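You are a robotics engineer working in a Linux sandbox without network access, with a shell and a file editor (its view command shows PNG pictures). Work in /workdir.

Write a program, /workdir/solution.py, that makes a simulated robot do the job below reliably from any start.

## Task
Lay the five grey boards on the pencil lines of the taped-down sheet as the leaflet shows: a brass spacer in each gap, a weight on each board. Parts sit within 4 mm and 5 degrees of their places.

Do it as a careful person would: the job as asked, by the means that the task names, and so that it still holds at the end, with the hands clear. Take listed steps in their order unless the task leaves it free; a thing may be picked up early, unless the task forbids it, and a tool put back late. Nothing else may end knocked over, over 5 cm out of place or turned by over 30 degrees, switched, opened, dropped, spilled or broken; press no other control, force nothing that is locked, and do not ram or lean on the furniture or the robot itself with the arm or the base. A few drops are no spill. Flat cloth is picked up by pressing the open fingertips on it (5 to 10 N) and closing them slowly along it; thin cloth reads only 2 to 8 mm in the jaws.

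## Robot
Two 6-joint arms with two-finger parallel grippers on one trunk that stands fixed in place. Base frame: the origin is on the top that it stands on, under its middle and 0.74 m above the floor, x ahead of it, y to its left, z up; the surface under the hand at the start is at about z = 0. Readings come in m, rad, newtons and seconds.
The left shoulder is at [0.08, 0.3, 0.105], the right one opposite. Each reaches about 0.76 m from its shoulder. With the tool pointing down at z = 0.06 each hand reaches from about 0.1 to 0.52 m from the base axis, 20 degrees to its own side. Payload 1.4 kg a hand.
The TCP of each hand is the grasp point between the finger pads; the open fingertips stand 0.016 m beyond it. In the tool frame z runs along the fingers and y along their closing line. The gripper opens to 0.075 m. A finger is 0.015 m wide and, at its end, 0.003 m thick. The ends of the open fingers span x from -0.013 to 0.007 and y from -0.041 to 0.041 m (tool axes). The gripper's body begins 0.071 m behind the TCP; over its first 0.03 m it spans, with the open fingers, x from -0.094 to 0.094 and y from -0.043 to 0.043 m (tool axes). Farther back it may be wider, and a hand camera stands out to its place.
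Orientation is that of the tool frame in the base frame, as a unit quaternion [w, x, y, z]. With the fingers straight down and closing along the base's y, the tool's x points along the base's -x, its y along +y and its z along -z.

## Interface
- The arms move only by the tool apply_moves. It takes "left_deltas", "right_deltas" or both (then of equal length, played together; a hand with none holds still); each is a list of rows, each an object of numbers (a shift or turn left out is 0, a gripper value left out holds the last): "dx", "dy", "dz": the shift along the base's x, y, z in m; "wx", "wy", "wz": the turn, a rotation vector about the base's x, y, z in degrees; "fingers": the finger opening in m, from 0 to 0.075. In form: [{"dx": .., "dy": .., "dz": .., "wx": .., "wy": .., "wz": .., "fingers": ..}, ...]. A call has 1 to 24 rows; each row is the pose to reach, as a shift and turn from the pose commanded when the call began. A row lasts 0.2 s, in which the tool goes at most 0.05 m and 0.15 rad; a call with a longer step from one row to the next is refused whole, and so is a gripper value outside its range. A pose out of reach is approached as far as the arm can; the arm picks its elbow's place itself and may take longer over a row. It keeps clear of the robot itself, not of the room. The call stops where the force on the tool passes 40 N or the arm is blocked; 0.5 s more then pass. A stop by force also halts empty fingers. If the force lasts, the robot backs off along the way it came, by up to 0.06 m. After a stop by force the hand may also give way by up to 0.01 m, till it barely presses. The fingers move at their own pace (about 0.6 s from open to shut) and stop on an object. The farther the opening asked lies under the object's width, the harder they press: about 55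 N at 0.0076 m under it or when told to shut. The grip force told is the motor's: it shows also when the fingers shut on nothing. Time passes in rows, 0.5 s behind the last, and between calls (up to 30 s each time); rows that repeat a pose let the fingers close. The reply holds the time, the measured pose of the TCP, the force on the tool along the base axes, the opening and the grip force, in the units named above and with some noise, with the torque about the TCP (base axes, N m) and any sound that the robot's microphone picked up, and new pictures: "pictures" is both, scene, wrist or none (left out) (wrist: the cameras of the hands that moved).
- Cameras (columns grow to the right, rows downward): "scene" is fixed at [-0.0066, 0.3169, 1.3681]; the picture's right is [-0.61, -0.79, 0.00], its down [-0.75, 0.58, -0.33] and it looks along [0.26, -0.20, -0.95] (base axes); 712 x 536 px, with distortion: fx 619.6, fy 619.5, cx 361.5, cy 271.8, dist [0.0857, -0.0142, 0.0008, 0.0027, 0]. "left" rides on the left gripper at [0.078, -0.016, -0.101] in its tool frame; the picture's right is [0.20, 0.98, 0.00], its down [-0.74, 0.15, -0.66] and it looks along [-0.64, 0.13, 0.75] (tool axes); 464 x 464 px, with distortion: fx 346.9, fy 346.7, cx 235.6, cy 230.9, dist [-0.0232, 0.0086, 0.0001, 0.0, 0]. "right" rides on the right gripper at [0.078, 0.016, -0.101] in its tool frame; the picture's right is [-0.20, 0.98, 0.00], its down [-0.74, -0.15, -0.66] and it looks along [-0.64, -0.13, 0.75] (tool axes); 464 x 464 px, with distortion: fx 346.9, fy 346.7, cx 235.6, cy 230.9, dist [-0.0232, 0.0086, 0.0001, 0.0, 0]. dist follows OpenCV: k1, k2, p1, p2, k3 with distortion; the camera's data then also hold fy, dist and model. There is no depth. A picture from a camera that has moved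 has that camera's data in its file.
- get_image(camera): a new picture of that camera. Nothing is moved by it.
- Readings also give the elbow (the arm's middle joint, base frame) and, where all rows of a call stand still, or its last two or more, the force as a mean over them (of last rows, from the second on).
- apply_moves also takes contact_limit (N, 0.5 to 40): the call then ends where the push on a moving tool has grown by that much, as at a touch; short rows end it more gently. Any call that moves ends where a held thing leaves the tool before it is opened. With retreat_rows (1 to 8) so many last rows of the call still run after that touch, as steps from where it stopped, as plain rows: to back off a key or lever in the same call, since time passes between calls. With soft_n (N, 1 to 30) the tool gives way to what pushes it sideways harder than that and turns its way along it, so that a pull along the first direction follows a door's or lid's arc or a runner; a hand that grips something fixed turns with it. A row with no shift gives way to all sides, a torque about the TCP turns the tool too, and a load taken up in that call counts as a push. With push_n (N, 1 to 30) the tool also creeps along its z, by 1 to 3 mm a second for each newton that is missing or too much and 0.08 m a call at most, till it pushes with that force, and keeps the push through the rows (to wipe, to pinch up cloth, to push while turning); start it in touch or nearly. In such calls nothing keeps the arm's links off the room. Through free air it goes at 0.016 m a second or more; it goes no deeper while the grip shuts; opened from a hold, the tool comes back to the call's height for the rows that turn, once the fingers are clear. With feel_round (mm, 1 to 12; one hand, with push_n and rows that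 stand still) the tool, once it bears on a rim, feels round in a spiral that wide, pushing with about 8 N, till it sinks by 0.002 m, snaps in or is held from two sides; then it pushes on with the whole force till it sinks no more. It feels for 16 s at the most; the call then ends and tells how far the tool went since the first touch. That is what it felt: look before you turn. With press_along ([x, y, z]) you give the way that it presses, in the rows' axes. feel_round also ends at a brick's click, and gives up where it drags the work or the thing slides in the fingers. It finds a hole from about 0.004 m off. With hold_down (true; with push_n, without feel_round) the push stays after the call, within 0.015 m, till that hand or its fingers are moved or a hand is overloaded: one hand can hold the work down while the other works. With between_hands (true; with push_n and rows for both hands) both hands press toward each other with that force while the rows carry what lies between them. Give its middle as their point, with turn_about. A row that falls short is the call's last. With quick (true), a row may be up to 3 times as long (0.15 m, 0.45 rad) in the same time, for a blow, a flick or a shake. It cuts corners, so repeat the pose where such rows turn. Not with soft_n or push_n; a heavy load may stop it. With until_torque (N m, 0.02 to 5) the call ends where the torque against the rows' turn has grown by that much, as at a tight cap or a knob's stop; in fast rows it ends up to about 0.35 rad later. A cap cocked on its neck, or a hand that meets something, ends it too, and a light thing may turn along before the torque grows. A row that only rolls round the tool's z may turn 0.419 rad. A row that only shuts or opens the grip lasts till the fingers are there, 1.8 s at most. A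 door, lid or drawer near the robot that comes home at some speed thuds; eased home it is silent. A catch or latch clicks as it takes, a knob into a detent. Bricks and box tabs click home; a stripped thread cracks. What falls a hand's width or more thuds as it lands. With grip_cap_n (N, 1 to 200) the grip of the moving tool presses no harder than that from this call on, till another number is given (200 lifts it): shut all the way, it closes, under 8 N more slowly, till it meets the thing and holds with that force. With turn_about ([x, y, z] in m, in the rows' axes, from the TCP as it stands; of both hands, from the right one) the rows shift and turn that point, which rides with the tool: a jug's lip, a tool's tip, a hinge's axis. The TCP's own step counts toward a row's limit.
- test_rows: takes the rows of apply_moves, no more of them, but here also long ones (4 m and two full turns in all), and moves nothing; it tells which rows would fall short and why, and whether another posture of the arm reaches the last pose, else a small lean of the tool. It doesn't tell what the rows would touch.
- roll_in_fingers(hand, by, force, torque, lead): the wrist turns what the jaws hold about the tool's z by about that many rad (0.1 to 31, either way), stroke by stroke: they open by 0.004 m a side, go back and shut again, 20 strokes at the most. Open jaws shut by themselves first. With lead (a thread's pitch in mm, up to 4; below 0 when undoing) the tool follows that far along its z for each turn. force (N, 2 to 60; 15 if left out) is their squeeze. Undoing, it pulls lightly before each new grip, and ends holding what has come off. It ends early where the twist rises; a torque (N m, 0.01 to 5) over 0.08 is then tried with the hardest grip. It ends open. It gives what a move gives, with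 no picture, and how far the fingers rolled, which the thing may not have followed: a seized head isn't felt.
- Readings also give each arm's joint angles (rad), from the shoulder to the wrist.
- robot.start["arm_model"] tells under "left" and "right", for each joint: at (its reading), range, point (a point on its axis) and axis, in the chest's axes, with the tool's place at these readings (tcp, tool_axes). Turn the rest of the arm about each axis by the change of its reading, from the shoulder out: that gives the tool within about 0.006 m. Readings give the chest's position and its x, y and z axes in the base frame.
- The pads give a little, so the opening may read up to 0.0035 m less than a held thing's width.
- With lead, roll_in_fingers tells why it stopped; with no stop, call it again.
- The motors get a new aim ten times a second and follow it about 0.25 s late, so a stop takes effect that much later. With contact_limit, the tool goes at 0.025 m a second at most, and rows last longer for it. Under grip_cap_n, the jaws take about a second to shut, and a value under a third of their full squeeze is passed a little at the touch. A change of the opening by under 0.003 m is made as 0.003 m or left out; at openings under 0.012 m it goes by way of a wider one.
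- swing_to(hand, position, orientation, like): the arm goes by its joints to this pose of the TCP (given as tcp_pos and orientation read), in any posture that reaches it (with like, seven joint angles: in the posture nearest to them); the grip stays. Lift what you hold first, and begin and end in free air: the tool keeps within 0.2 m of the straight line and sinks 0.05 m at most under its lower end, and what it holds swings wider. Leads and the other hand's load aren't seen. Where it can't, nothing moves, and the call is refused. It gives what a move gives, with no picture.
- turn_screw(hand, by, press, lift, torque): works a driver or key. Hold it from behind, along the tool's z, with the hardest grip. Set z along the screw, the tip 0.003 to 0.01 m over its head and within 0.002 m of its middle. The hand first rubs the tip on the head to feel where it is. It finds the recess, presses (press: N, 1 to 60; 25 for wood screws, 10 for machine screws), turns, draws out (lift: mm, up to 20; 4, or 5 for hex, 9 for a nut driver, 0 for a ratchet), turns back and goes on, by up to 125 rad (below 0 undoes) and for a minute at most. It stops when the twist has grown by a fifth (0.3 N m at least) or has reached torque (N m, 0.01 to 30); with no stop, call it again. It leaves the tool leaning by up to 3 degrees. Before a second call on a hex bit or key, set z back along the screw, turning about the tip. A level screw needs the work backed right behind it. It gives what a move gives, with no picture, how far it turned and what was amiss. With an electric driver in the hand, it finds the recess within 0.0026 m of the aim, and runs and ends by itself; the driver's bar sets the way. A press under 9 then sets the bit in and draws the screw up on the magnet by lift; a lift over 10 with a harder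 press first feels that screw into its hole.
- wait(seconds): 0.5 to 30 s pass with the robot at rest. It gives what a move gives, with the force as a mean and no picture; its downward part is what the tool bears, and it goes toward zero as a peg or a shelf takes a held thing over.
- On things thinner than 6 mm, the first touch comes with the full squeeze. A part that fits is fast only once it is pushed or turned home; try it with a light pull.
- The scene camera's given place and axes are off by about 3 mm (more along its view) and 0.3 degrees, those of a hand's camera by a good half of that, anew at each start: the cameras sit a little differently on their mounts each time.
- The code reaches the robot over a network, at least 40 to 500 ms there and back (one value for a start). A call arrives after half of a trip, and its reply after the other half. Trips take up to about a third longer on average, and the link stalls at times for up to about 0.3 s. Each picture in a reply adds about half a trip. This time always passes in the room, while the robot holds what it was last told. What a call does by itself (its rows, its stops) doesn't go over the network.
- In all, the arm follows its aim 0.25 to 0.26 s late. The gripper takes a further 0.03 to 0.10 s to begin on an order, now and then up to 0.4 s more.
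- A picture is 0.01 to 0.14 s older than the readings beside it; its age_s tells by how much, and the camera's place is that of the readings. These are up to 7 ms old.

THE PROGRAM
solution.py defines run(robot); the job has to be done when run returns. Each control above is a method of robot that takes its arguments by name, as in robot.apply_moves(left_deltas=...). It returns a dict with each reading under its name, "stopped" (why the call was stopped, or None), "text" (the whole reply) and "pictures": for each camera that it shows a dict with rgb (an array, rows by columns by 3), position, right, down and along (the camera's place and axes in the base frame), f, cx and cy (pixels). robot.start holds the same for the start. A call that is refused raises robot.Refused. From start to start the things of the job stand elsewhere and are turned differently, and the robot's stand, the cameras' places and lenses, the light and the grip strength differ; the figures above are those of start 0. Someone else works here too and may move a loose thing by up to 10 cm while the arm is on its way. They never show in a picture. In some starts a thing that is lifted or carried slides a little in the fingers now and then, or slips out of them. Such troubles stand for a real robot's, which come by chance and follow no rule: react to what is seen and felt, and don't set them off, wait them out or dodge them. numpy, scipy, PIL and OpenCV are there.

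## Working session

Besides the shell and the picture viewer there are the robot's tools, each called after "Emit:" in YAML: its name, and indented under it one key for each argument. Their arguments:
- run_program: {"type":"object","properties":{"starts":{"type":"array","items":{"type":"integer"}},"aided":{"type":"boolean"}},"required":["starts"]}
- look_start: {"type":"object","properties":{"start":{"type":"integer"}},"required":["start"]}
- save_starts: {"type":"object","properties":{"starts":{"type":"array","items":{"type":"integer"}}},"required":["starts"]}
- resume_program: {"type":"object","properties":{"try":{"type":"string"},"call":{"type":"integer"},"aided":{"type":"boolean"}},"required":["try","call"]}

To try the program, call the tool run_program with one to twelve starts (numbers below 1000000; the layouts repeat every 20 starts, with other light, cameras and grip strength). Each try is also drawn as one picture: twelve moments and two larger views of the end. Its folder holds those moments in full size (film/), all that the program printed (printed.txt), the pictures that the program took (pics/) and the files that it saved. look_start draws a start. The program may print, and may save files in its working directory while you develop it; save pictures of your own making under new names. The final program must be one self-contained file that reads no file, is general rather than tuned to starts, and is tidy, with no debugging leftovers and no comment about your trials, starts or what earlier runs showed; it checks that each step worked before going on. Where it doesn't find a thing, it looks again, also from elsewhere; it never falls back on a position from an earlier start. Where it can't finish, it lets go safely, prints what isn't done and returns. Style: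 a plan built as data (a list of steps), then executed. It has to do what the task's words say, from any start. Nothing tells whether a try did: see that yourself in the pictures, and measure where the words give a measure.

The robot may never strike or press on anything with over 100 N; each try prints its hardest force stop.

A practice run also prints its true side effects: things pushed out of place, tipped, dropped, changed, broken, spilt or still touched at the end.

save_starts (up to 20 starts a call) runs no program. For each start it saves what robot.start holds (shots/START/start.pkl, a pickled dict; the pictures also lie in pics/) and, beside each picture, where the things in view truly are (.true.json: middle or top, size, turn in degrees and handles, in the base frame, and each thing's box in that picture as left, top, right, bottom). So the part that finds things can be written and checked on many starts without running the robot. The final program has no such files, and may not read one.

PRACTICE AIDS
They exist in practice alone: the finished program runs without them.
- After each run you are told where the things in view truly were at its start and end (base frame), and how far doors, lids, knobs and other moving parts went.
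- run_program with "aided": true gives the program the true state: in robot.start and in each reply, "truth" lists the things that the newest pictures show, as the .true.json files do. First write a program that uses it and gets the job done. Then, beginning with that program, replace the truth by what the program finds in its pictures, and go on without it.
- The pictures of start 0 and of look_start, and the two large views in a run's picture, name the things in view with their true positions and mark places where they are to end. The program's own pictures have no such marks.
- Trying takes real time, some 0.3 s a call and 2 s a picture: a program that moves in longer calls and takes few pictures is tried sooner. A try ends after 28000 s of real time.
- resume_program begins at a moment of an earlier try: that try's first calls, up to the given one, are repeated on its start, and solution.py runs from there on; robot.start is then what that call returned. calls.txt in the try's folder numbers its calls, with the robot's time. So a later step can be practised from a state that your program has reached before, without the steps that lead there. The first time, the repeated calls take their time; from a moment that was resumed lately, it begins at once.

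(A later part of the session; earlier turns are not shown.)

```bash
cd /workdir && cat src/p8_handle.py src/p9_job.py
```

```text
# ---------------------------------------------------------------- handling things

SQUEEZE = {LARGE_WEIGHT: 40, SMALL_WEIGHT: 30, SPACER: 30, FLOOR: 20, LONG_WALL: 10, SHORT_WALL: 10}
PRESS = 2 * MM  # the arm gives by about a millimetre for each newton
RUN_UP = 0.006
HOLD_SPREAD = np.array([1.5 * DEG, 4 * DEG, 1 * DEG, 1.5 * MM, 0.5 * MM, 1.5 * MM])


def fingertips(tool, width):
    """The corners of the two fingertips."""
    return carried(tool, grid(FINGER[0, 3:], [-width / 2 - FINGER[0, 2], width / 2 + FINGER[0, 2]], FINGER[0, :1]))


def above_ground(room, tool, width, least):
    """The tool pose, raised as far as needed to keep the fingertips so high over the ground."""
    tips = fingertips(tool, width)
    return shift(0, 0, max((room.ground(tips) + least - tips[:, 2]).max(), 0)) @ tool


def standoff(arm, tool):
    """The pose from which the fingers come in: as far back along them as the arm can go."""
    tools = tool @ shift(np.outer(np.linspace(-APPROACH, -0.014, 5), Z))
    return tools[np.argmax(arm.solve(tools)[1] > 0.01)]


def come_in(room, arm, tool, opening, aim):
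    """Bring the open fingers in along a tool pose, and end with an aim at or below it."""
    travel(room, arm, arm.postures(standoff(arm, tool)), opening)
    arm.settle(tool @ shift(0, 0, -0.014), 2.5 * MM)
    arm.ease(line(arm.tool, aim, 0.003), shake=1.3, rest=4)
    if length(difference(tool, arm.tool)[3:]) > 0.007:
        raise Trouble(f"the {arm.name} fingers met something")


def into_gap(room, thing, tool, opening):
    """The tool pose, shifted sideways if a fingertip would else come down on another board."""
    offsets = np.linspace(-0.007, 0.007, 29)
    tools = tool @ shift(np.outer(offsets, Y))
    faces = np.outer([-1, 1], opening / 2 + FINGER[0, 1:3]).ravel()
    tips = carried(tools, grid(FINGER[0, 3:], faces, FINGER[0, :1]))
    away = [board.kind.solids[0].distance(carried(inverse(board.pose), tips) * [1, 1, 0]).min(1)
            for board in room.things if board.flat or board is thing]
    return tools[(np.minimum(np.min(away, axis=0), 0.003) - 0.05 * np.abs(offsets)).argmax()]


def squared(held):
    """A pose in the tool frame, after the pads have turned and centred the thing between them."""
    axis = held[:3, np.abs(held[1, :3]).argmax()]
    normal = np.cross(axis, Y) * np.sign(axis[1])
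    held = pose(about(unit(normal), np.arcsin(length(normal)))) @ held
    return shift(0, -held[1, 3], 0) @ held


def pick(room, move):
    """Take hold of a thing and lift it; tells False if, seen closely, it needs another grip."""
    arm, thing, grip = move.arm, move.thing, move.grip
    grasp = inverse(thing.pose) @ move.tool
    drift = locate(room, arm, thing, move.tool)
    tool = thing.pose @ grasp
    if access(room, arm, tool[None], grip.opening, thing)[0] == np.inf:
        return False
    tool = drift @ (into_gap(room, thing, tool, grip.opening) if thing.flat else tool)
    thing.measured = False
    come_in(room, arm, above_ground(room, tool, grip.opening, 0), grip.opening,
            above_ground(room, tool, grip.opening, -2 * MM))
    held = inverse(arm.tool) @ drift @ thing.pose
    arm.grip(0, grip_cap_n=SQUEEZE[thing.kind])
    if not max(0.5 * grip.width - 0.004, 0.0008) < arm.width < 1.4 * grip.width + 0.004:
        raise Trouble(f"the fingers did not get hold of the {thing.kind.name}")
    arm.holding, arm.held = thing, squared(held)
    arm.ease(line(arm.tool, shift(0, 0, LIFT) @ arm.tool, 0.004), shake=1.0, rest=0)
    return True


def check_hold(room, arm, chance):
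    """Measure how the thing sits in the fingers, for it may slide; gives the look's drift."""
    view, drift = sight(room, arm)
    kind, view = arm.holding.kind, unblocked(room, [view], arm.holding)[0]
    views = [view.but(camera=arm.mount(), doubt=0.05 * MM)]
    held, borne = fit(Thing(kind, arm.held), views, HOLD_SPREAD, 0.005, 0 * X)
    for _ in range(20 * (borne < 0.5)):
        slid = nudged(np.eye(4), chance.normal(0, 3 * HOLD_SPREAD) * [0, 1, 0, 1, 0, 1]) @ arm.held
        other, better = fit(Thing(kind, slid), views, HOLD_SPREAD, 0.008, 0 * X)
        if better > max(borne + 0.1, 0.55):
            held, borne = other, better
    if borne > 0.35:
        arm.held, arm.holding.pose = held, arm.tool @ held
    return drift


def release_pose(room, arm, goal, exact):
    """The best tool pose in which to let go of the held thing."""
    thing = arm.holding
    frames, extra = set_downs(thing.kind, goal, exact)
    tools = frames[:, None] @ thing.kind.symmetries @ inverse(arm.held)
    costs = access(room, arm, tools, release_opening(thing.kind, arm.width), thing) + extra[:, None]
    costs += 2 * length(difference(tools, arm.tool)[..., :3]) / (1 + 20 * length(goal[:3, 3] - thing.middle))
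    if costs.min() == np.inf:
        raise Trouble(f"the {thing.kind.name} cannot be set down as it is held")
    return tools[np.unravel_index(costs.argmin(), costs.shape)]


def put(room, arm, goal, exact, chance):
    """Set the held thing down and withdraw; gives the tool pose in which it was let go."""
    thing, drift = arm.holding, np.eye(4)
    travel(room, arm, raised(arm, arm.postures(release_pose(room, arm, goal, exact)), 0.035))
    if thing.kind is not FLOOR:
        drift = check_hold(room, arm, chance)
    tool = release_pose(room, arm, goal, exact)
    if length(difference(tool, arm.tool)[:3]) > 15 * DEG:
        travel(room, arm, raised(arm, arm.postures(tool), 0.035))
    arm.settle(shift(0, 0, 0.009) @ drift @ above_ground(room, tool, arm.width, 0))
    if thing.kind is not FLOOR:
        drift = check_hold(room, arm, chance)
        tool = release_pose(room, arm, goal, exact)
    tool = drift @ above_ground(room, shift(0, 0, -1.5 * MM) @ tool, arm.width, 0.5 * MM)
    over = shift(0, 0, arm.tool[2, 3] - tool[2, 3]) @ tool
    arm.ease([over, over, *line(over, tool, 0.0015)], shake=1.3, rest=5)
    let_go(room, arm)
    thing.pose = goal if exact else inverse(drift) @ thing.pose
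    return tool


def let_go(room, arm):
    thing, arm.holding = arm.holding, None
    arm.relax()
    if thing.kind is FLOOR and abs(arm.tool[2, 1]) > 0.5:
        slip_out(room, arm)
    else:
        arm.grip(release_opening(thing.kind, arm.width + 0.001))
        arm.glide(standoff(arm, arm.tool), 0.006)


def slip_out(room, arm):
    """Lower the floor board's near edge on the lower finger, and draw that out from under it."""
    tool = arm.tool
    arm.glide(above_ground(room, tool, WIDEST, 2 * MM), fingers=WIDEST)
    arm.grip(WIDEST)
    tips = fingertips(tool, WIDEST)
    tip, ahead = tips[tips[:, 2].argmin()], unit(tool[:3, 2] * [1, 1, 0])
    pitched = turned(tool, tip, about(np.cross(Z, ahead), np.array([20, 14, 8, 0]) * DEG))
    pitched = pitched[np.argmax(arm.solve(shift(0, 0, 0.02) @ pitched)[1] > 0.03)]
    pitched = above_ground(room, shift(0, 0, -0.02) @ pitched, WIDEST, 2 * MM)
    arm.glide(pitched)
    arm.glide(shift(-0.03 * ahead) @ pitched, 0.008)
    arm.glide(shift(-0.035 * ahead + 0.025 * Z) @ pitched)


def still_held(arm):
    """Whether the fingers, shut anew, still stop on something."""
    arm.grip(0)
    return arm.width > (0.0008 if arm.holding.kind is FLOOR else 0.004)


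def put_down_anywhere(room, arm):
    """Lower the held thing until it touches whatever is under it, and let go."""
    lowest = np.vstack(arm.holding.hulls())[:, 2].min()
    with suppress(Trouble):
        arm.glide(shift(0, 0, room.ground(arm.tool[:3, 3]) - lowest) @ arm.tool, contact_limit=15)
    let_go(room, arm)


def nearest_like(thing, goal):
    """Of the poses that look the same as the thing's, the one nearest to a goal."""
    frames = thing.pose @ thing.kind.symmetries
    return frames[length(difference(frames, goal)[:, :3]).argmin()]


def best_push(room, arms, thing, goal, whim):
    """The arm, grip, edge and end pose of a push that helps a flat board to a goal, or None.

    A board that has little way to go but is askew is pushed past its goal, to be pushed back.
    """
    off = difference(inverse(goal) @ nearest_like(thing, goal), np.eye(4)) * [0, 0, 1, 1, 1, 0]
    thing.pose, yaw = goal @ nudged(np.eye(4), off), np.clip(-off[2], -0.4, 0.4)
    edges, pushes = np.array([X, Y, -X, -Y]), []
    beyond = edges @ about(Z, -off[2]) @ off[3:]
    ways = np.maximum(beyond, (0.2 * abs(yaw) + beyond) / 2)
    for outward, way in zip(edges, ways):
        if way < 0.5 * ways.max():
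            continue
        end = thing.pose @ pose(about(Z, yaw), -way * outward)
        grips = pushing_grips(thing.kind, outward)
        tools = np.array([thing.pose @ shift(RUN_UP * outward), end])[:, None] @ [g.tool for g in grips]
        tips = fingertips(shift(0, 0, 1.5 * MM) @ tools[0], grips[0].opening)
        blocked = room.clearance(tips, thing).min(-1) < 0.5 * MM
        for arm in arms:
            costs = access(room, arm, tools, grips[0].opening, thing).sum(0) + whim(len(grips))
            costs += np.where(blocked, np.inf, [grip.cost for grip in grips]) - 40 * np.sqrt(way / MM)
            pushes.append((costs.min(), arm, grips[costs.argmin()], outward, end))
    cost, *how = min(pushes, key=lambda entry: entry[0])
    return how if cost < np.inf else None


def push(room, arm, thing, grip, outward, end):
    """Push a flat board by one edge with both fingertips; gives the tool pose at the end."""
    drift = locate(room, arm, thing, thing.pose @ grip.tool)
    start, thing.measured = drift @ thing.pose @ shift(RUN_UP * outward) @ grip.tool, False
    come_in(room, arm, start, grip.opening, shift(0, 0, -PRESS) @ start)
    target, ahead = drift @ end @ grip.tool, -end[:3, :3] @ outward
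    last, aim = shift(0, 0, -PRESS) @ start, shift(-MM * ahead - PRESS * Z) @ target
    for _ in range(6):
        arm.ease(line(last, aim, 0.002), shake=1.0, rest=4)
        rest = difference(target, arm.tool) * [0, 0, 1, 1, 1, 0]
        if rest[3:] @ ahead < 0.4 * MM:
            break
        last, aim = aim, nudged(aim, 0.8 * rest)
    reached = inverse(drift) @ arm.tool
    arm.glide(shift(-0.004 * ahead + 0.003 * Z) @ arm.tool, 0.003)
    arm.glide(standoff(arm, arm.tool), 0.006)
    thing.pose = end
    return reached


# ---------------------------------------------------------------- the job

FAR, NEAR, LEFT, RIGHT = (1, 0), (-1, 0), (0, 1), (0, -1)
SIDES = {(0, 0): "middle", FAR: "far", NEAR: "near", LEFT: "left", RIGHT: "right"}


@dataclass(frozen=True)
class Lay:
    """Lay a part in the middle of the sheet, or on the side that `side` points to."""
    kind: Kind
    side: tuple = (0, 0)

    def __str__(self):
        return f"lay {self.kind.name} ({SIDES[self.side]})"


@dataclass(frozen=True)
class Look:
    """A step that moves no part; `way` names the method of Job that does it."""
    way: str
    what: str

    def __str__(self):
        return f"{self.way} {self.what}"


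PLAN = [
    Look("find", "the sheet"),
    Look("calibrate", "the arms"),
    Look("survey", "the table"),
    Lay(FLOOR),
    Lay(LARGE_WEIGHT),
    Lay(LONG_WALL, RIGHT), Lay(LONG_WALL, LEFT),
    Lay(SHORT_WALL, FAR), Lay(SHORT_WALL, NEAR),
    Look("review", "the boards"),
    Lay(SPACER, FAR), Lay(SPACER, LEFT), Lay(SPACER, RIGHT), Lay(SPACER, NEAR),
    Look("review", "the spacers"),
    Lay(SMALL_WEIGHT, FAR), Lay(SMALL_WEIGHT, LEFT),
    Lay(SMALL_WEIGHT, RIGHT), Lay(SMALL_WEIGHT, NEAR),
    Look("review", "the whole layout"),
]

TRIES = 14
EASE = 1.8 * MM  # the gaps are left this much wider than drawn, so that the spacers drop in


class Layout:
    """Where the parts belong on the sheet, and how well those that are there lie."""

    def __init__(self, sheet):
        self.sheet, self.parts = sheet, {}

    def keep_only(self, things):
        self.parts = {step: thing for step, thing in self.parts.items() if thing in things}

    def place(self, step):
        """A step's place as drawn; its y axis points away from the middle."""
        edge = np.abs(step.side) @ FLOOR_SIZE / 2
        wall = (edge + GAP + WALL_HEIGHT / 2, BOARD / 2)
        out, height = {FLOOR: (0, BOARD / 2), LARGE_WEIGHT: (0, BOARD), LONG_WALL: wall,
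                       SHORT_WALL: wall, SPACER: (edge + GAP / 2, BOARD - 0.002),
                       SMALL_WEIGHT: (edge + GAP + 0.028, BOARD)}[step.kind]
        facing = about(Z, np.arctan2(-step.side[0], step.side[1]))
        return self.sheet @ pose(facing) @ shift(0, out, height)

    def gap(self, side):
        """Where the floor's edge and the wall's edge pass the two ends of a spacer's place."""
        place, edges = self.place(Lay(SPACER, side)), []
        for step, sign in ((Lay(FLOOR), -1), (Lay(LONG_WALL if side[1] else SHORT_WALL, side), 1)):
            drawn = self.place(step)
            lies = nearest_like(self.parts[step], drawn) if step in self.parts else drawn
            ends = grid([-0.035, 0.035], [sign * GAP / 2], [0])
            edges.append(carried(inverse(place) @ lies @ inverse(drawn) @ place, ends)[:, 1])
        return np.array(edges)

    def goal(self, step):
        """A step's place, suited to where the boards before it have come to lie."""
        place = self.place(step)
        if step.kind in WALLS:
            out = self.gap(step.side)[0].mean() + GAP / 2 + EASE
            return place @ shift(0, np.clip(out, 0, 2.2 * MM), 0)
        if step.kind is SPACER:
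            left, right = self.gap(step.side).mean(0)
            return place @ pose(about(Z, (right - left) / 0.07), [0, (left + right) / 2, 0])
        return place

    def offsets(self, step, frame):
        """How far a part is tilted, turned (degrees) and shifted along and out (mm) from a pose."""
        off = difference(inverse(frame) @ nearest_like(self.parts[step], frame), np.eye(4))
        yaw = 0 if step.kind.stuff == "iron" else abs(off[2])
        return length(off[:2]) / DEG, yaw / DEG, abs(off[3]) / MM, abs(off[4]) / MM

    def miss(self, step):
        """The share of the allowed 4 mm and 5 degrees that a part uses up."""
        tilt, yaw, along, out = self.offsets(step, self.place(step))
        return max(np.hypot(along, out) / 4, yaw / 5, tilt / 8)

    def lies_well(self, step, leniency):
        """Whether a part lies well within its tolerance and leaves the next ones their room."""
        tilt, yaw, along, out = self.offsets(step, self.goal(step))
        if step.kind is FLOOR:
            fault = max(np.hypot(along, out) / 1.3, yaw / 0.9)
        elif step.kind.stuff == "card" and Lay(SPACER, step.side) not in self.parts:
            fault = max(along / 2, (out + 0.6 * yaw) / 1.3, tilt / 2)
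        else:
            fault = 0
        return fault < 1 + leniency and self.miss(step) < min(0.7 + 0.3 * leniency, 0.9)


class Job:
    def __init__(self, robot):
        self.robot, self.chance = robot, np.random.default_rng(0)
        self.arms = [Arm(robot, name) for name in ("left", "right")]
        self.room = self.layout = None
        self.arm = self.move = self.focus = None  # the arm, move and thing last worked with
        self.looks, self.tries = set(), Counter()

    def done(self, step):
        if isinstance(step, Look):
            return step in self.looks
        return self.layout and step in self.layout.parts and self.layout.parts[step].laid

    def execute(self, plan):
        """Work at the first step that is not done, again and again, until none is left."""
        upset = False
        while step := next((step for step in plan if not self.done(step)), None):
            if self.tries[step] > TRIES:
                raise Trouble(f"too many tries to {step}")
            try:
                if upset:
                    self.recover()
                    upset = False
                elif isinstance(step, Look):
                    getattr(self, step.way)()
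                    self.looks.add(step)
                elif self.lay(step):
                    self.looks -= set(plan[plan.index(step):])
                    self.tries[step] += 1
            except Trouble as trouble:
                print(f"{step}: {trouble}")
                upset = True
                self.tries[step] += 1
            if self.layout:
                self.layout.keep_only(self.room.things)

    # Getting ready.

    def find(self):
        """Draw both arms in, and find the sheet."""
        for arm in self.arms:
            rises = [raised(arm, arm.joints, rise) for rise in (0.03, 0.11) if arm.tool[2, 3] < 0.2]
            arm.follow([*rises, rest_posture(arm)])
        for scene, view in self.overviews():
            if (sheet := find_sheet(view)) is not None:
                self.room = Room(sheet, self.arms, paper_white(scene, sheet))
                self.layout = Layout(sheet)
                return
        raise Trouble("the sheet was not found")

    def calibrate(self):
        for arm in self.arms:
            if not arm.sight:
                calibrate(self.room, self.take(arm))

    def survey(self):
        search(self.room, self.arms, GRIPS, 1, self.chance)

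    def overviews(self):
        """Scene views with the arms here and there, each with a view to seek the sheet in."""
        yield (scene_view(self.arms),) * 2
        for by_hand, arm, bearing in itertools.product((False, True), self.arms, (-40, -65)):
            arm.follow([rest_posture(arm, bearing * DEG)])
            scene = scene_view(self.arms)
            view = hand_view(arm) if by_hand else scene
            arm.follow([rest_posture(arm)])
            yield scene, view

    def take(self, arm):
        """Make this the working arm; the other one gets out of its way."""
        for other in self.arms:
            if other is not arm:
                park(self.room, other)
        self.arm = arm
        return arm

    # Doing a step.

    def lay(self, step):
        """Do the next thing that a step needs; tells whether that was to move its part."""
        thing = self.layout.parts.get(step) or self.adopt(step)
        if thing and not thing.measured:
            self.measure(thing)
        elif thing and self.layout.lies_well(step, min(0.1 * self.tries[step], 0.6)):
            thing.laid = True
        else:
            self.advance(step, lambda count: self.chance.uniform(0, 3 * self.tries[step], count))
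            return True
        return False

    def adopt(self, step):
        """Take a loose thing for a step's part if it lies near enough to be pushed or left."""
        place = self.layout.place(step)
        for thing in self.loose(step.kind):
            off = difference(nearest_like(thing, place), place)
            near = length(off[3:]) < 0.012 and length(off[:3]) < 12 * DEG
            if near or thing.kind is FLOOR and thing.flat and self.room.ground(thing.middle):
                self.layout.parts[step] = thing
                return thing
        return None

    def advance(self, step, whim):
        """Bring a part to its place or nearer to it, and measure where it then lies."""
        room, goal, parts = self.room, self.layout.goal(step), self.layout.parts
        self.focus = thing = parts.get(step)
        if thing and thing.flat and (how := best_push(room, self.arms, thing, goal, whim)):
            tool = push(room, self.take(how[0]), thing, *how[1:])
        else:
            things = [thing] if thing else self.loose(step.kind)
            self.focus = self.chance.choice(things)
            self.move = move = best_move(room, self.arms, things, goal, whim)
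            self.focus = thing = move.thing
            self.take(move.arm)
            parts.pop(step, None)
            if not pick(room, move):
                return
            tool = put(room, move.arm, move.goal, move.final, self.chance)
            if not move.final:
                return
        parts[step] = thing
        locate(room, self.arm, thing, tool, 0.03 if thing.kind is FLOOR else 0.008,
               0.002 if thing.kind is SPACER else 0.3 * MM)

    def measure(self, thing):
        """Measure a part closely with the nearer arm."""
        self.focus = thing
        arm = self.take(min(self.arms, key=lambda arm: length(thing.middle - arm.foot[:3, 3])))
        out = thing.middle - arm.foot[:3, 3]
        tool = pose(about(Z, np.arctan2(out[1], out[0])) @ DOWN, thing.middle + 0.02 * Z)
        locate(self.room, arm, thing, tool, 0.008, 0.002 if thing.kind is SPACER else 0.3 * MM)

    def loose(self, kind):
        """The unused things of a kind, those on the sheet first; if none is known it is sought."""
        for thoroughness in range(4):
            things = [thing for thing in self.room.things
                      if thing.kind is kind and thing not in self.layout.parts.values()]
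            if things:
                return [thing for thing in things if self.room.ground(thing.middle)] or things
            if thoroughness < 3:
                search(self.room, self.arms, [kind], thoroughness, self.chance)
        raise Trouble(f"no {kind.name} was found")

    def look_about(self, middle, radius):
        spots = grid(*[np.arange(-4, 5) * radius / 4] * 2, [0])
        spots = middle * [1, 1, 0] + spots[length(spots) < 1.05 * radius]
        look_round(self.room, self.arms, spots, np.full(len(spots), 1.8), (0.22, 0.28), self.chance)

    def review(self):
        """Look over all that is laid; what seems to have moved is no longer done."""
        self.look_about(self.room.sheet[:3, 3], 0.11)

    # When something goes wrong.

    def empty_hands(self):
        """Set down what a hand still holds, open the fingers and get them clear."""
        for arm in self.arms:
            if arm.holding and not still_held(arm):
                arm.holding = None
            if arm.holding:
                with suppress(Trouble):
                    put(self.room, arm, self.move.goal, False, self.chance)
            if arm.holding:
                put_down_anywhere(self.room, arm)
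            if arm.tool[2, 3] < 0.1:
                arm.relax()
                arm.grip(min(arm.width + 0.008, WIDEST))
                arm.follow([raised(arm, arm.joints, 0.04)])

    def recover(self):
        """Empty the hands, and look what has become of the thing last worked with."""
        self.empty_hands()
        if self.focus:
            self.look_about(self.focus.middle, 0.12)


def run(robot):
    job = Job(robot)
    try:
        job.execute(PLAN)
    except Trouble as trouble:
        print(f"Giving up: {trouble}.")
    with suppress(Trouble):
        job.empty_hands()
    for arm in job.arms if job.room else ():
        with suppress(Trouble):
            park(job.room, arm)
    left = [str(step) for step in PLAN if not job.done(step)]
    print("Not done: " + ", ".join(left) + "." if left else "All steps are done.")
```

```bash
cd /workdir && cat dl.py dev_log.py ed.py res.py mk.sh t59.py; ls
```

```text
import pickle,glob,json,time,sys
for _f in sorted(glob.glob('/workdir/src/p*.py')): exec(compile(open(_f).read(),_f,'exec'))
import lib0
from lib0 import sheetof
from plot import scatter
np.set_printoptions(precision=2,suppress=True,linewidth=170)
def alltruth(n):
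    out=[]
    for f in glob.glob(f'/workdir/shots/{n%20}/pics/*.true.json'):
        for t in json.load(open(f))['things']:
            if not any(o['name']==t['name'] and length(np.array(o['centre'])-t['centre'])<0.004 for o in out): out.append(t)
    return out
SHEETS=[(.375,.06),(.375,.16),(.375,.16),(.375,.16),(.325,.01),(.375,.26),(.225,.16),(.325,.21),(.375,.06),(.375,.06),(.375,.01),(.375,.26),(.375,.06),(.375,.26),(.375,.16),(.375,.06),(.275,.11),(.275,.21),(.325,.06),(.375,.26)]
def toworld(sheet,n): return sheet@inverse(shift(*SHEETS[n%20],SHEET_HEIGHT))
def mkview(e,white=None):
    p=dict(e['picture'],rgb=cv2.imdecode(e['picture']['rgb'],1)); v=View(p,e['camera'],e['white'] if white is None else white,e['hand']); v.tag=e['tag']; v.name=e['name']; v.e=e; return v
class FakeRobot:
    def __init__(s,n): s.start=pickle.load(open(f'/workdir/shots/{n%20}/start.pkl','rb'))
def mkarms(n,d=None):
    arms=[Arm(FakeRobot(n),k) for k in('left','right')]
    for a in arms:
        if d and a.name in d: a.errors=d[a.name]['errors']; a.nominal_mount=d[a.name]['mount']; a.white=d[a.name]['white']
    return arms
def loadrun(run):
    d=pickle.load(open(f'/workdir/runs/{run}/data.pkl','rb')); n=int(run.split('start')[1]); V=[]
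    for e in d['views']:
        if e['tag']=='cal': continue
        v=mkview(e)
        if e['name']=='scene': v=mkview(e,paper_white(v,d['sheet'])); v.doubt=0.005
        V.append(v)
    W=toworld(d['sheet'],n); T=alltruth(n)
    for t in T: t['at']=carried(W,t['centre'])
    return d,V,T
def show(v,gamma=0.75): return (255*np.clip(v.smooth*0.9,0,1)**gamma).astype(np.uint8)
RUNS=[f'007_start{n}' for n in (0,1,3,5,10,11,12,13,16,18)]
KN={'grey floor board':FLOOR,'long wall board':LONG_WALL,'short wall board':SHORT_WALL,'brass spacer':SPACER,'large iron weight':LARGE_WEIGHT,'small iron weight':SMALL_WEIGHT}
KK={k.name:k for k in KN.values()}
def bbmid(th):
    c=np.vstack([s.corners for s in th.kind.solids]); return carried(th.pose,(c.min(0)+c.max(0))/2)
def overlay(v,things,ctr=None,half=60,z=3,col=(255,0,0)):
    c=np.array([232,232.]) if ctr is None else v.project(ctr); x0,y0=(c-half).round()
    A=np.array([[z,0,(-x0+.5)*z-.5],[0,z,(-y0+.5)*z-.5]]); im=cv2.warpAffine(show(v),A,(int(2*half*z),)*2,flags=cv2.INTER_CUBIC)
    for th in things:
        for st,rows in outline(v,th.kind,th.pose,2).items():
            for u in v.project(rows[:,:3])@A[:,:2].T+A[:,2]: cv2.circle(im,tuple(np.rint(u*16).astype(int)),14,col,-1,cv2.LINE_AA,4)
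    return im
def compare(things,T):
    used=set(); out=[]
    for t in T:
        if t['name'] not in KN: continue
        c=[th for th in things if th.kind is KN[t['name']] and length(bbmid(th)-t['at'])<0.03]
        if not c: out.append(f"MISS {t['name']} {t['centre']}"); continue
        th=c[0]; used.add(th); e=(bbmid(th)-t['at'])*1e3; tilt=np.degrees(np.arccos(min(1,abs(th.pose[2,2]) if th.kind.stuff=='card' else th.pose[2,2])))
        if length(e)>4 or abs(tilt-t['tilt'])>8: out.append(f"{th.kind.name} {e.round(1)} {round(tilt)} {t['tilt']}")
    for th in things:
        if th not in used: out.append(f"EXTRA {th.kind.name} {(th.middle*1e3).round()}")
    return '; '.join(out)
def heightmap(room,things=()):
    h=np.zeros(ROOM_CELLS[:2]); ij=np.rint((room.unseen-ROOM_CORNER)/CELL).astype(int); np.maximum.at(h,(ij[:,0],ij[:,1]),room.unseen[:,2])
    im=cv2.applyColorMap(np.clip(h/0.3*255,0,255).astype(np.uint8),cv2.COLORMAP_TURBO)[::-1,::-1,::-1]; im=cv2.resize(im,None,fx=3,fy=3,interpolation=cv2.INTER_NEAREST).copy()
    px=lambda P:np.rint(np.c_[(ROOM_CELLS[1]-.5-(P[:,1]-ROOM_CORNER[1])/CELL)*3,(ROOM_CELLS[0]-.5-(P[:,0]-ROOM_CORNER[0])/CELL)*3]).astype(np.int32)
    cv2.polylines(im,[px(carried(room.sheet,rectangle(MAT,MAT)))],True,(255,255,255))
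    for th in room.things: cv2.polylines(im,[cv2.convexHull(px(np.vstack(th.hulls())))],True,(255,255,0))
    return im
def runtruth(d,upto=10**9):
    out=[]
    for e in d['views'][:upto]:
        for t in e['truth'] or []:
            if not any(o['name']==t['name'] and length(np.array(o['centre'])-t['centre'])<0.004 for o in out): out.append(dict(t))
    return out
def firstsurvey(run):
    d=pickle.load(open(f'/workdir/runs/{run}/data.pkl','rb')); n=int(run.split('start')[1]); E=d['views']
    i0=max(i for i,e in enumerate(E) if e['tag']=='calibrate')+1; i1=i0+1
    while i1<len(E) and E[i1]['tag']=='look_round': i1+=1
    sc=mkview(E[i0]); sc=mkview(E[i0],paper_white(sc,d['sheet'])); sc.doubt=0.005
    T=runtruth(d,i1); W=toworld(d['sheet'],n)
    for t in T: t['at']=carried(W,t['centre'])
    V=[mkview(e) for e in E[i0+1:i1]]
    for i,v in enumerate(V): v.index=i0+1+i
    return d,sc,V,T
_D={}
def data(run):
    if run not in _D: _D[run]=pickle.load(open(f'/workdir/runs/{run}/data.pkl','rb'))
    return _D[run]
def rview(run,i):
    d=data(run); e=d['views'][i]; v=mkview(e); v.index=i; v.run=run
    if 'drift' in e: v.camera=inverse(e['drift'])@v.camera
    v.W=toworld(d['sheet'],int(run.split('start')[1])); return v
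def truething(v,kind,near):
    c=[t for t in v.e['truth'] if KN.get(t['name']) is kind]
    if not c: return None
    t=min(c,key=lambda t:length(carried(v.W,t['centre'])-near)); at=carried(v.W,t['centre'])
    if length(at-near)>0.03: return None
    R=v.W[:3,:3]@about(Z,(t['yaw']+90)*DEG)
    if kind is FLOOR and t['tilt']>60: R=R@about(X,90*DEG)
    th=Thing(kind,pose(R)); th.pose[:3,3]+=at-bbmid(th); th.t=t; return th
def jobat(run,call):
    """offline job restored at the checkpoint nearest to a call"""
    d=data(run); n=int(run.split('start')[1]); k=min(d['points'],key=lambda c:abs(c-call)); p=pickle.loads(d['points'][k]); job=Job(FakeRobot(n))
    for a,e,(pic,free) in zip(job.arms,p['arms'],p['sights']):
        a.__dict__.update(e); a.sight=View(dict(pic,rgb=np.zeros((464,464,3),np.uint8)),np.eye(4)); a.sight.free=np.unpackbits(free)[:464*464].reshape(464,464)>0
    job.room=Room(p['sheet'],job.arms,p['white']); job.room.full=np.unpackbits(p['full'])[:job.room.full.size].reshape(ROOM_CELLS)>0
    job.room.things=[Thing(KK[nm],*e) for nm,*e in p['things']]; job.layout=Layout(p['sheet']); job.layout.parts={PLAN[k]:job.room.things[i] for k,i in p['parts'].items()}
    return job
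def listing(room): return '; '.join('%s %s t%.0f'%(t.kind.name[0]+t.kind.name.split()[-1][:2],(t.middle*1e3).round(),np.arccos(min(1,abs(t.pose[2,2])))/DEG) for t in room.things)


import pickle, time, traceback
LOG=[]; EV=[]; STATE={}
def note(*a):
    EV.append(' '.join(str(x) for x in a)); open('events.txt','a').write('%5d %6.0f '%(STATE['robot'].n,STATE['robot'].t)+EV[-1]+'\n')
class Spy:
    def __init__(s,r): s.r=r; s.start=r.start; s.n=0; s.t=0; s.truth=None
    def __getattr__(s,k):
        if k.startswith('__'): raise AttributeError(k)
        f=getattr(s.r,k)
        if k=='Refused': return f
        def g(**kw):
            r=f(**kw); s.n+=1; s.t=r.get('t',s.t) or s.t
            if k=='get_image': s.truth=r.get('truth')
            odd=[l for l in r['text'].split('\n') if not l.startswith(('t:','left_','right_','chest','left joints allow','right joints allow'))] if k!='get_image' else []
            if odd or r.get('stopped'): note('STOP' if r.get('stopped') else 'TEXT',r.get('stopped'),' | '.join(odd)[:400],r.get('left_width'),r.get('right_width'))
            s.last=r
            return r
        return g
    def __reduce__(s): return (int,())
def keep(v,arm=None):
    job=STATE.get('job'); v.index=len(LOG)
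    LOG.append(dict(tag=STATE.get('tag'),picture=dict(v.picture,rgb=cv2.imencode('.png',v.picture['rgb'])[1]),camera=v.camera,hand=v.hand_hulls,name=arm.name if arm else 'scene',white=None if arm is None else arm.white,
      joints=None if arm is None else arm.joints,aim=None if arm is None else arm.aim,tool=None if arm is None else arm.tool,width=None if arm is None else arm.width,truth=STATE['robot'].truth,call=STATE['robot'].n,
      things=[(t.kind.name,t.pose.copy(),t.laid,arm is not None and t is arm.holding) for t in job.room.things] if job and job.room else []))
_vi=View.__init__
def _init(s,picture,camera,white=None,hand=(),doubt=2*MM): _vi(s,picture,camera,white,hand,doubt); s.hand_hulls=hand
View.__init__=_init
_hv=hand_view
def hand_view(arm):
    v=_hv(arm); keep(v,arm); return v
_sv=scene_view
def scene_view(arms,white=None):
    v=_sv(arms,white); keep(v); LOG[-1]['white']=white; return v
def f1(v,k=1e3): return '['+' '.join('%.1f'%(x*k) for x in v)+']'
def wrap(name,after=None,tag=True):
    f=globals()[name]
    def g(*a,**k):
        old=STATE.get('tag')
        if tag: STATE['tag']=name
        try: r=f(*a,**k)
        finally: STATE['tag']=old
        if after: after(r,*a,**k)
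        return r
    globals()[name]=g
def _fit(r,thing,views,spread,reach=0.012,pivot=None):
    if STATE.get('tag')=='locate' or STATE.get('tag')=='put' and (reach==0.005 or r[1]>0.55):
        d=difference(r[0],thing.pose); note('  fit',STATE['tag'],thing.kind.name,[v.index for v in views],'%.2f'%r[1],f1(d[3:]),f1(d[:3],1/DEG))
    STATE.setdefault('fits',[]).append((STATE.get('tag'),thing.kind.name,[v.index for v in views],thing.pose,r[0],r[1])) if STATE.get('tag') in('locate','put') else 0
wrap('fit',_fit,False)
def _sight(r,room,arm):
    LOG[-1]['drift']=r[1]
wrap('sight',_sight,False)
wrap('calibrate',lambda r,room,arm:note('calibrated',arm.name,len(LOG)))
wrap('look_round',lambda r,room,*a:note('stock',len(LOG),' '.join(sorted(t.kind.name[0]+t.kind.name.split()[-1][:2] for t in room.things))))
wrap('best_move',lambda m,*a:note('MOVE',m.thing.kind.name,f1(m.thing.middle),m.arm.name,'cost %.0f'%m.cost,'tilt %.0f'%(np.arccos(min(1,-m.tool[2,2]))/DEG),'w',m.grip.width,'final' if m.final else 'relay'))
wrap('locate'); wrap('put',lambda r,room,arm,*a:note('  put')); wrap('pick',lambda r,room,m:note('  picked, width',m.arm.width)); wrap('push',lambda r,room,arm,thing,grip,out,end:note('  pushed',arm.name,out,'tilt %.0f'%(np.arccos(min(1,-r[2,2]))/DEG),'miss',f1(difference(r,end@grip.tool)[3:]),f1(difference(r,end@grip.tool)[:3],1/DEG)))
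_ease=Arm.ease
def ease(s,tools,shake=1.8,rest=8,**o):
    _ease(s,tools,shake,rest,**o); STATE.setdefault('ease',[]).append((s.name,STATE.get('tag'),s.load,shake,rest,tools[-1],s.tool,s.postures(tools[-1]),s.joints,s.aim,s.trim.copy(),STATE['robot'].n))
Arm.ease=ease
_adv=Job.advance
def checkpoint(job):
    STATE.setdefault('points',{})[STATE['robot'].n]=pickle.dumps(dict(sheet=job.room.sheet,white=job.room.white,full=np.packbits(job.room.full),things=[(t.kind.name,t.pose,t.laid,t.measured) for t in job.room.things],looks=[PLAN.index(r) for r in job.looks],
        parts={PLAN.index(k):job.room.things.index(t) for k,t in job.layout.parts.items()},
        arms=[{k:v for k,v in a.__dict__.items() if k not in('robot','sight','holding')} for a in job.arms],sights=[(dict(a.sight.picture,rgb=None),np.packbits(a.sight.free)) for a in job.arms]))
def advance(s,step,whim):
    checkpoint(s); note('ADVANCE',str(step)[4:]); _adv(s,step,whim)
    L=s.layout
    if step in L.parts:
        g=L.goal(step); d=difference(inverse(g)@nearest_like(L.parts[step],g),np.eye(4)); note('  => fault %.2f'%L.miss(step),f1(d[3:]),f1(d[:3],1/DEG))
Job.advance=advance
_rev=Job.review
def review(s):
    checkpoint(s); note('REVIEW'); _rev(s); note('flagged',*[PLAN.index(k) for k,t in s.layout.parts.items() if not t.laid])
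Job.review=review
_print=print
def print(*a): note('PRINT',*a)
_ji=Job.__init__
def _jinit(s,robot): _ji(s,robot); STATE['job']=s
Job.__init__=_jinit
def restore(job,blob):
    d=pickle.loads(blob); KK={k.name:k for k in GRIPS}
    for a,e,(p,free) in zip(job.arms,d['arms'],d['sights']):
        a.__dict__.update(e); a.sight=View(dict(p,rgb=np.zeros((464,464,3),np.uint8)),np.eye(4)); a.sight.free=np.unpackbits(free)[:464*464].reshape(464,464)>0
    job.room=Room(d['sheet'],job.arms,d['white']); job.room.full=np.unpackbits(d['full'])[:job.room.full.size].reshape(ROOM_CELLS)>0
    job.room.things=[Thing(KK[n],*e) for n,*e in d['things']]; job.looks={PLAN[w] for w in d['looks']}; job.layout=Layout(d['sheet']); job.layout.parts={PLAN[k]:job.room.things[i] for k,i in d['parts'].items()}
_tr=travel
def travel(room,arm,goal,fingers=None):
    try: _tr(room,arm,goal,fingers)
    except NoWay:
        note('NOWAY',arm.name,f1(arm.joints,1/DEG),f1(goal,1/DEG)); STATE.setdefault('noway',[]).append(dict(name=arm.name,joints=arm.joints,goal=goal,full=np.packbits(room.full),things=[(t.kind.name,t.pose,t.laid) for t in room.things],held=arm.held if arm.holding else None)); raise
RESUME=None; UPTO=None
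_run=run
def run(robot):
    spy=STATE['robot']=Spy(robot)
    if UPTO: del PLAN[UPTO:]
    if RESUME:
        import base64,zlib; call,blob=min(RESUME.items(),key=lambda e:abs(e[0]-robot.start['t']))[1]; _ex=Job.execute; Job.execute=lambda s,plan:(restore(s,zlib.decompress(base64.b64decode(blob))),_ex(s,plan)); spy.n=call
        if not spy.start.get('pictures') or 'left' not in spy.start['pictures'] or 'right' not in spy.start['pictures']:
            fake=dict(right=[1,0,0],down=[0,1,0],along=[0,0,1],position=[0,0,0]); spy.start=dict(spy.start,pictures=dict(left=fake,right=fake))
    try: _run(spy)
    except Exception: note('CRASH',traceback.format_exc()[-1500:]); _print('crash')
    finally:
        job=STATE['job']; note('END',len(LOG),'views')
        data=dict(views=LOG,noway=STATE.get('noway'),fits=STATE.get('fits'),ease=STATE.get('ease'),points=STATE.get('points'),sheet=job.room.sheet if job.room else None,things=[(t.kind.name,t.pose,t.laid) for t in job.room.things] if job.room else [])
        for a in job.arms: data[a.name]=dict(errors=a.errors,sightings=a.sightings,mount=a.nominal_mount,white=a.white)
        pickle.dump(data,open('data.pkl','wb'))
def sub(f,a,b,cnt=1):
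    import glob
    f=glob.glob(f'/workdir/src/{f}*')[0] if len(f)==2 else f
    s=open(f).read(); assert a in s,(f,a[:60]); open(f,'w').write(s.replace(a,b,cnt))
def func(f,name,new):
    """replace a top-level def/class (or method if name starts with a dot)"""
    import glob,re
    f=glob.glob(f'/workdir/src/{f}*')[0]; s=open(f).read(); ind='    ' if name[0]=='.' else ''
    m=re.search(r'^(%s@.*\n)*%s(def|class) %s\b'%(ind,ind,name.lstrip('.')),s,re.M); assert m,(f,name)
    e=re.search(r'\n\n+(?=%s)'%(r' {0,4}\S' if ind else r'\S'),s[m.end():]); end=m.end()+e.start() if e else len(s.rstrip('\n'))
    if not new.strip(): s=s[:m.start()]+s[end:].lstrip('\n')
    else: s=s[:m.start()]+new.strip('\n')+s[end:]
    open(f,'w').write(s)
# res.py run:call ... -> dev_r.py
import sys,pickle,zlib,base64
R={}
for a in sys.argv[1:]:
    run,call=a.split(':'); call=int(call); d=pickle.load(open(f'runs/{run}/data.pkl','rb'))
    t=[float(l.split()[1]) for l in open(f'runs/{run}/calls.txt') if l.split() and l.split()[0]==str(call)][0]
    R[t]=(call,base64.b64encode(zlib.compress(d['points'][call])).decode()); print(run,call,t)
open('dev_r.py','w').write(f'\nRESUME={R!r}\n')
#!/bin/bash
cat src/p*.py "$@" > solution.py
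from dl import *
job=jobat('021_start109',798); room=job.room; th=job.loose(SMALL_WEIGHT)[0]; print(th.middle*1e3, carried(inverse(toworld(room.sheet,109)),th.middle))
for arm in job.arms[1:]:
    G=grid(np.arange(0,360,5),np.arange(-60,81,5),[0])
    R=about(Z,G[:,0]*DEG)@about(Y,-G[:,1]*DEG)@about(X,G[:,2]*DEG)@DOWN
    tools=pose(R,carried(th.pose,0.04*Z))@shift(0,0,-.005)
    j,s=arm.solve(tools); j2,s2=arm.solve(shift(0,0,.022)@tools); j3,s3=arm.solve(tools@shift(0,0,-.018)); ok=np.min([s,s2,s3],0)>.015
    r=room.risk(arm,j[ok],.04,ignore=th); print(arm.name,ok.sum())
    balls=hand_balls(.04)
    for i in np.argsort(r)[:40:4]:
        P=carried(tools[ok][i],balls[:,:3]); pl=carried(arm.foot,forward(arm.side,j[ok][i])[1])
        print(G[ok][i],r[i].round(),np.degrees(j[ok][i]).round(),'col',[round(1e3*(ARM_COLUMN.distance(P-a.foot[:3,3])-balls[:,3]).min()) for a in job.arms],'upper',round(1e3*(from_segment(P,pl[1],pl[2])-balls[:,3]).min()),'unseen',(1e3*room.intrusion(P[None],balls[:,3])).round())
G=GRIPS[SMALL_WEIGHT]; print([int(round(np.degrees(np.arcsin(g.tool[0,2])))) for g in G[:12]])
c,t=grip_costs(room,arm,th,[th.pose],G); print(c)
print(drop_costs(room,arm,th,job.layout.goal(Lay(SMALL_WEIGHT,NEAR)),G).round())
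for p in (-45,-30,-15,-20,0):
  g=from_above(0.04*Z,0.03,0,p); tools=th.pose@SMALL_WEIGHT.symmetries@g
  j,s=arm.solve(tools); j2,s2=arm.solve(shift(0,0,.022)@tools); j3,s3=arm.solve(tools@shift(0,0,-.018)); ok=np.min([s,s2,s3],0)>.015
  balls=hand_balls(.04); P=carried(tools[ok],balls[:,:3]); print(p,(g[:3,3]*1e3).round(),ok.sum(),(1e3*(ARM_COLUMN.distance(P-arm.foot[:3,3])-balls[:,3]).min(1)).round())
base.py
cal0.py
dev_e5.py
dev_e6.py
dev_e7.py
dev_e8.py
dev_log.py
dev_r.py
dev_x.py
dl.py
e1.py
e2.py
e3.py
e4.py
e5.py
e6.py
e7.py
e8.py
e9.py
ed.py
ev.py
lib0.py
mk.sh
old
pics
plot.py
res.py
runs
sh.py
shots
solution.py
src
start0
sweep.pkl
t1.py
t10.py
t11.py
t12.py
t13.py
t14.py
t15.py
t16.py
t17.py
t18.py
t19.py
t2.py
t20.py
t21.py
t22.py
t23.py
t24.py
t25.py
t26.py
t27.py
t28.py
t29.py
t3.py
t30.py
t31.py
t32.py
t33.py
t34.py
t35.py
t36.py
t37.py
t4.py
t40.py
t41.py
t42.py
t43.py
t44.py
t45.py
t46.py
t47.py
t48.py
t49.py
t5.py
t50.py
t51.py
t52.py
t53.py
t54.py
t55.py
t56.py
t57.py
t58.py
t59.py
t6.py
t60.py
t7.py
t8.py
t9.py
v
vf.py
vis0.py
```

```bash
cd /workdir && python3 ev.py 021_start108 380 470 140 | head -50
```

```text
 l116(.92,3mm,1°) w25.5 p118(.80,1mm,1°) p119(.83,0mm,1°) put l120(.89,1mm,2°) => 0.57 [0.1 1.0 1.1] [1.1 0.1 -1.1]
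401 spN: Rc82t5w26> l122(.83,1mm,7°) w25.5 p124(.86,1mm,3°) p125(.82,1mm,3°) put
419 spN: Rc38t30w26> l126(.61,3mm,2°) w74.5
423 spN: !no way was found to move a spacer stock14 l132(.88,1mm,1°)
440 spN: Rc49t30w26> l134(.61,2mm,2°) w74.5
445 spN: !no way was found to move a spacer stock14
456 spN: !no way was found to move a spacer stock14
```

```bash
cd /workdir && cat src/p6_look.py
```

```text
# ---------------------------------------------------------------- looking

GAZE_ANGLE = 21 * DEG
GAZE = about(Y, -GAZE_ANGLE) @ Z  # from the camera past the fingertips, in tool axes
SIGHTINGS = 10


def gazes(arm, targets, distances, bearings, slants, twists=(0,)):
    """Reachable postures that show points from these distances, bearings, slants and twists.

    The bearing is reckoned from the way out of the arm's foot, the slant from straight down.
    """
    index, distance, bearing, slant, twist = grid(range(len(targets)), distances, bearings, slants, twists).T
    target = np.asarray(targets)[index.astype(int)]
    out = target - arm.foot[:3, 3]
    hand = (about(Z, np.arctan2(out[:, 1], out[:, 0]) + bearing * DEG)
            @ about(Y, GAZE_ANGLE - slant * DEG) @ DOWN @ about(GAZE, twist * DEG))
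    place = target - distance[:, None] * (hand @ GAZE) - hand @ arm.mount()[:3, 3]
    joints, room = arm.solve(pose(hand, place))
    return joints[room > 0.08]


def calibrate(room, arm):
    """Learn an arm's errors from the pencil lines, seen from postures far apart."""
    joints = gazes(arm, [room.sheet[:3, 3]], (0.25, 0.3, 0.36, 0.42), range(-60, 61, 20),
                   range(25, 61, 8), range(-90, 91, 30))
    risks = room.risk(arm, joints, WIDEST, margin=0.08)
    joints = joints[risks < risks.min() + 2]
    novelty, whites = 3 - 0.1 * length(joints - joints.mean(0)), []
    chance = np.random.default_rng(0)
    for _ in range(2 * SIGHTINGS):
        goal = joints[novelty.argmax()]
        novelty = np.minimum(novelty, length((joints - goal) * [1.5, 1, 1, 1, 1, 0.6]))
        try:
            travel(room, arm, goal)
        except NoWay:
            continue
        view = hand_view(arm)
        draws = chance.multivariate_normal(arm.errors.ravel(), arm.doubt,
                                           6 if len(arm.sightings) > 3 else 40)
        guesses = [view.camera @ inverse(arm.camera_at(arm.joints, 0, errors.reshape(-1, 6)))
                   @ room.sheet for errors in draws]
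        seen = fit_lines(view, [room.sheet] + guesses)
        if seen is not None:
            arm.calibrate(room.sheet @ inverse(seen) @ view.camera)
            whites.append(paper_white(view, seen))
        if len(arm.sightings) >= SIGHTINGS and whites:
            arm.white, arm.sight = np.median(whites, axis=0), view.but(camera=np.eye(4))
            return
    raise Trouble(f"the {arm.name} hand could not make out the pencil lines")


def park(room, arm):
    if length(arm.joints - rest_posture(arm)) > 0.1:
        travel(room, arm, rest_posture(arm), WIDEST)


def survey(room, arm, spots, needs, distances, chance):
    """Views that show spots from several sides, as often as each needs; `needs` is used up."""
    targets = chance.choice(len(spots), 90, p=needs / needs.sum())
    targets = spots[targets] + chance.normal(0, 0.015, (90, 3)) * [1, 1, 0]
    joints = gazes(arm, targets, distances, (-45, -20, 5, 30) + chance.uniform(0, 15, 4), (18, 32, 46, 58))
    cameras = arm.tool_at(joints) @ arm.mount()
    rays = spots + 0.02 * Z - cameras[:, None, :3, 3]
    sight = arm.sight.shows(rays @ cameras[:, :3, :3])
    rays, away = unit(rays), length(rays)
    worth = sight * np.minimum(distances[-1] / away, 1) ** 2 * np.clip(-1.5 * rays[..., 2], 0, 1)
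    views = []
    for _ in range(9 * bool(len(joints))):
        gains = np.minimum(worth, needs).sum(1)
        best = np.argsort(-gains)[:60]
        gains = gains[best] / (1 + room.risk(arm, joints[best], WIDEST, margin=0.04) / 3)
        if gains.max() < 2:
            break
        chosen = best[gains.argmax()]
        try:
            travel(room, arm, joints[chosen], WIDEST)
        except NoWay:
            worth[length(joints - joints[chosen]) < 0.3] = 0
            continue
        views.append(hand_view(arm))
        carve(room, views[-1])
        needs -= np.minimum(worth[chosen], needs)
        worth *= np.minimum(length(rays - rays[chosen]) / 0.35, 1) ** (worth[chosen] > 0)
    return views


def look_round(room, arms, spots, needs, distances, chance):
    """Survey spots, each with the nearer arm, and take stock of what is there."""
    away = np.array([length(spots - arm.foot[:3, 3]) + 0.08 * arm.side for arm in arms])
    views = []
    for index, arm in enumerate(arms):
        own = needs * (away.argmin(0) == index)
        for _ in range(3):
            if own.sum() > 0.15 * min(needs.sum(), 50):
                park(room, arms[1 - index])
                views += survey(room, arm, spots, own, distances, chance)
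    take_stock(room, views, spots[needs > 0])


def search(room, arms, kinds, thoroughness, chance):
    """Look for things where the scene camera shows their like (0), hides the table (1), or all over (2)."""
    for arm in arms:
        park(room, arm)
    scene = scene_view(arms, room.white)
    carve(room, scene)
    scene = scene.past(room.things)
    spots = carried(room.sheet, grid(np.arange(TABLE_NEAR + 0.02, TABLE_FAR - 0.01, 0.03),
                                     np.arange(TABLE_LEFT - 0.04, -0.75, -0.03), [-SHEET_HEIGHT]))
    away = np.min([length(spots - arm.foot[:3, 3]) for arm in arms], axis=0)
    spots = spots[(away > 0.08) & (away < 0.72) & (spots[:, 0] > -0.08) & (spots[:, 1] > -0.62)]
    patches = spots[:, None] + grid(*[np.linspace(-0.018, 0.018, 7)] * 2, [0.02])
    likely = scene.shows(patches, np.any([scene.stuff[kind.stuff] for kind in kinds], 0)).mean(1) > 0.08
    hidden = scene.shows(patches, scene.stuff["table"]).mean(1) < 0.7
    needs = np.where(likely, 1.8, 0.8 * np.maximum(thoroughness + hidden - 1, 0))
    if needs.any():
        look_round(room, arms, spots, needs, (0.26, 0.33), chance)


def sight(room, arm):
    """A view from the hand, and the pose that takes true places to those the arm reckons with.

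    Over the sheet, the pencil lines and the laid boards tell where the camera truly is.
    """
    view = hand_view(arm)
    paper = view.shadow([carried(room.sheet, rectangle(PAPER, PAPER))], 3)
    paper &= ~view.shadow([thing.hulls()[0] for thing in room.things if thing.flat], -3)
    view.stuff["brass"] |= view.glare & ~paper
    if not room.ground(arm.tool[:3, 3]) and not view.shows(room.sheet[:3, 3]):
        return view.but(doubt=0.7 * MM), np.eye(4)
    bare = view.past(room.things)
    boards = [(thing, *unblocked(room, [view], thing)) for thing in room.things if thing.laid and thing.flat]

    def measure(sheet, radius):
        pixels = max(view.pixels_for(radius, arm.tool[:3, 3]), 2.0)
        parts = [line_misses(bare, sheet, round(pixels))]
        for board, own in boards:
            frame = sheet @ inverse(room.sheet) @ board.pose
            parts.append(outline_misses(own, board.kind, frame, round(pixels), sheet[:3, 3])[:3])
        slopes, misses, found = (np.concatenate(column) for column in zip(*parts))
        return slopes, misses, trusted(misses, found, pixels)

    radii = np.array([3.5, 3, 2, 1.5, 0, 0, 0]) * MM
    drift = refine(room.sheet, measure, [0.3 * DEG] * 3 + [1.5 * MM] * 3, radii)[0] @ inverse(room.sheet)
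    return view.but(camera=inverse(drift) @ view.camera, doubt=0.25 * MM), drift


def vantages(room, arm, thing, tool):
    """Two postures that show a thing well from different sides; the second is near a tool pose."""
    back, tilt, swing = grid((0.03, 0.055, 0.08, 0.11), np.arange(-24, 37, 12) * DEG,
                             np.arange(-24, 25, 12) * DEG).T
    out = unit((thing.middle - arm.foot[:3, 3]) * [1, 1, 0])
    rotations = turn(np.outer(tilt, np.cross(out, Z)) + np.outer(swing, out))
    tools = turned(tool @ shift(np.outer(-back, Z)), tool[:3, 3], rotations)
    joints, slack = arm.solve(tools)
    cameras = tools @ arm.mount()
    rays = unit(thing.middle - cameras[:, :3, 3])
    shown = arm.sight.shows(carried(inverse(cameras), balls_on(thing.hulls())[:, :3])).mean(1)
    facing = np.abs(rays @ thing.pose[:3, 2]) if thing.kind.stuff == "card" else 1
    costs = (room.risk(arm, joints, WIDEST) + TOUCH * (slack < 0.04) + 15 * (1 - shown)
             + 40 * np.maximum(0.45 - facing, 0) + 50 * back + 6 * np.hypot(tilt, swing))
    near = costs.argmin()
    far = (costs - 40 * back + 40 * np.maximum(0.3 - length(rays - rays[near]), 0)).argmin()
    return joints[[far, near]]


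def locate(room, arm, thing, tool, reach=0.015, height=0.004):
    """Measure a thing closely from near a tool pose; gives the drift of the last look.

    A thing that is not there is struck from the room.
    """
    views, thing.laid = [], False
    for joints in vantages(room, arm, thing, tool):
        travel(room, arm, joints, WIDEST)
        view, drift = sight(room, arm)
        views.append(view)
    views[-1].doubt = 0.1 * MM
    frame, borne = fit(thing, unblocked(room, views, thing), rest_spread(thing.kind, height), reach)
    if borne < 0.5:
        room.things.remove(thing)
        raise Trouble(f"the {thing.kind.name} is not where it was thought to be")
    thing.pose, thing.measured = frame, True
    return drift
```

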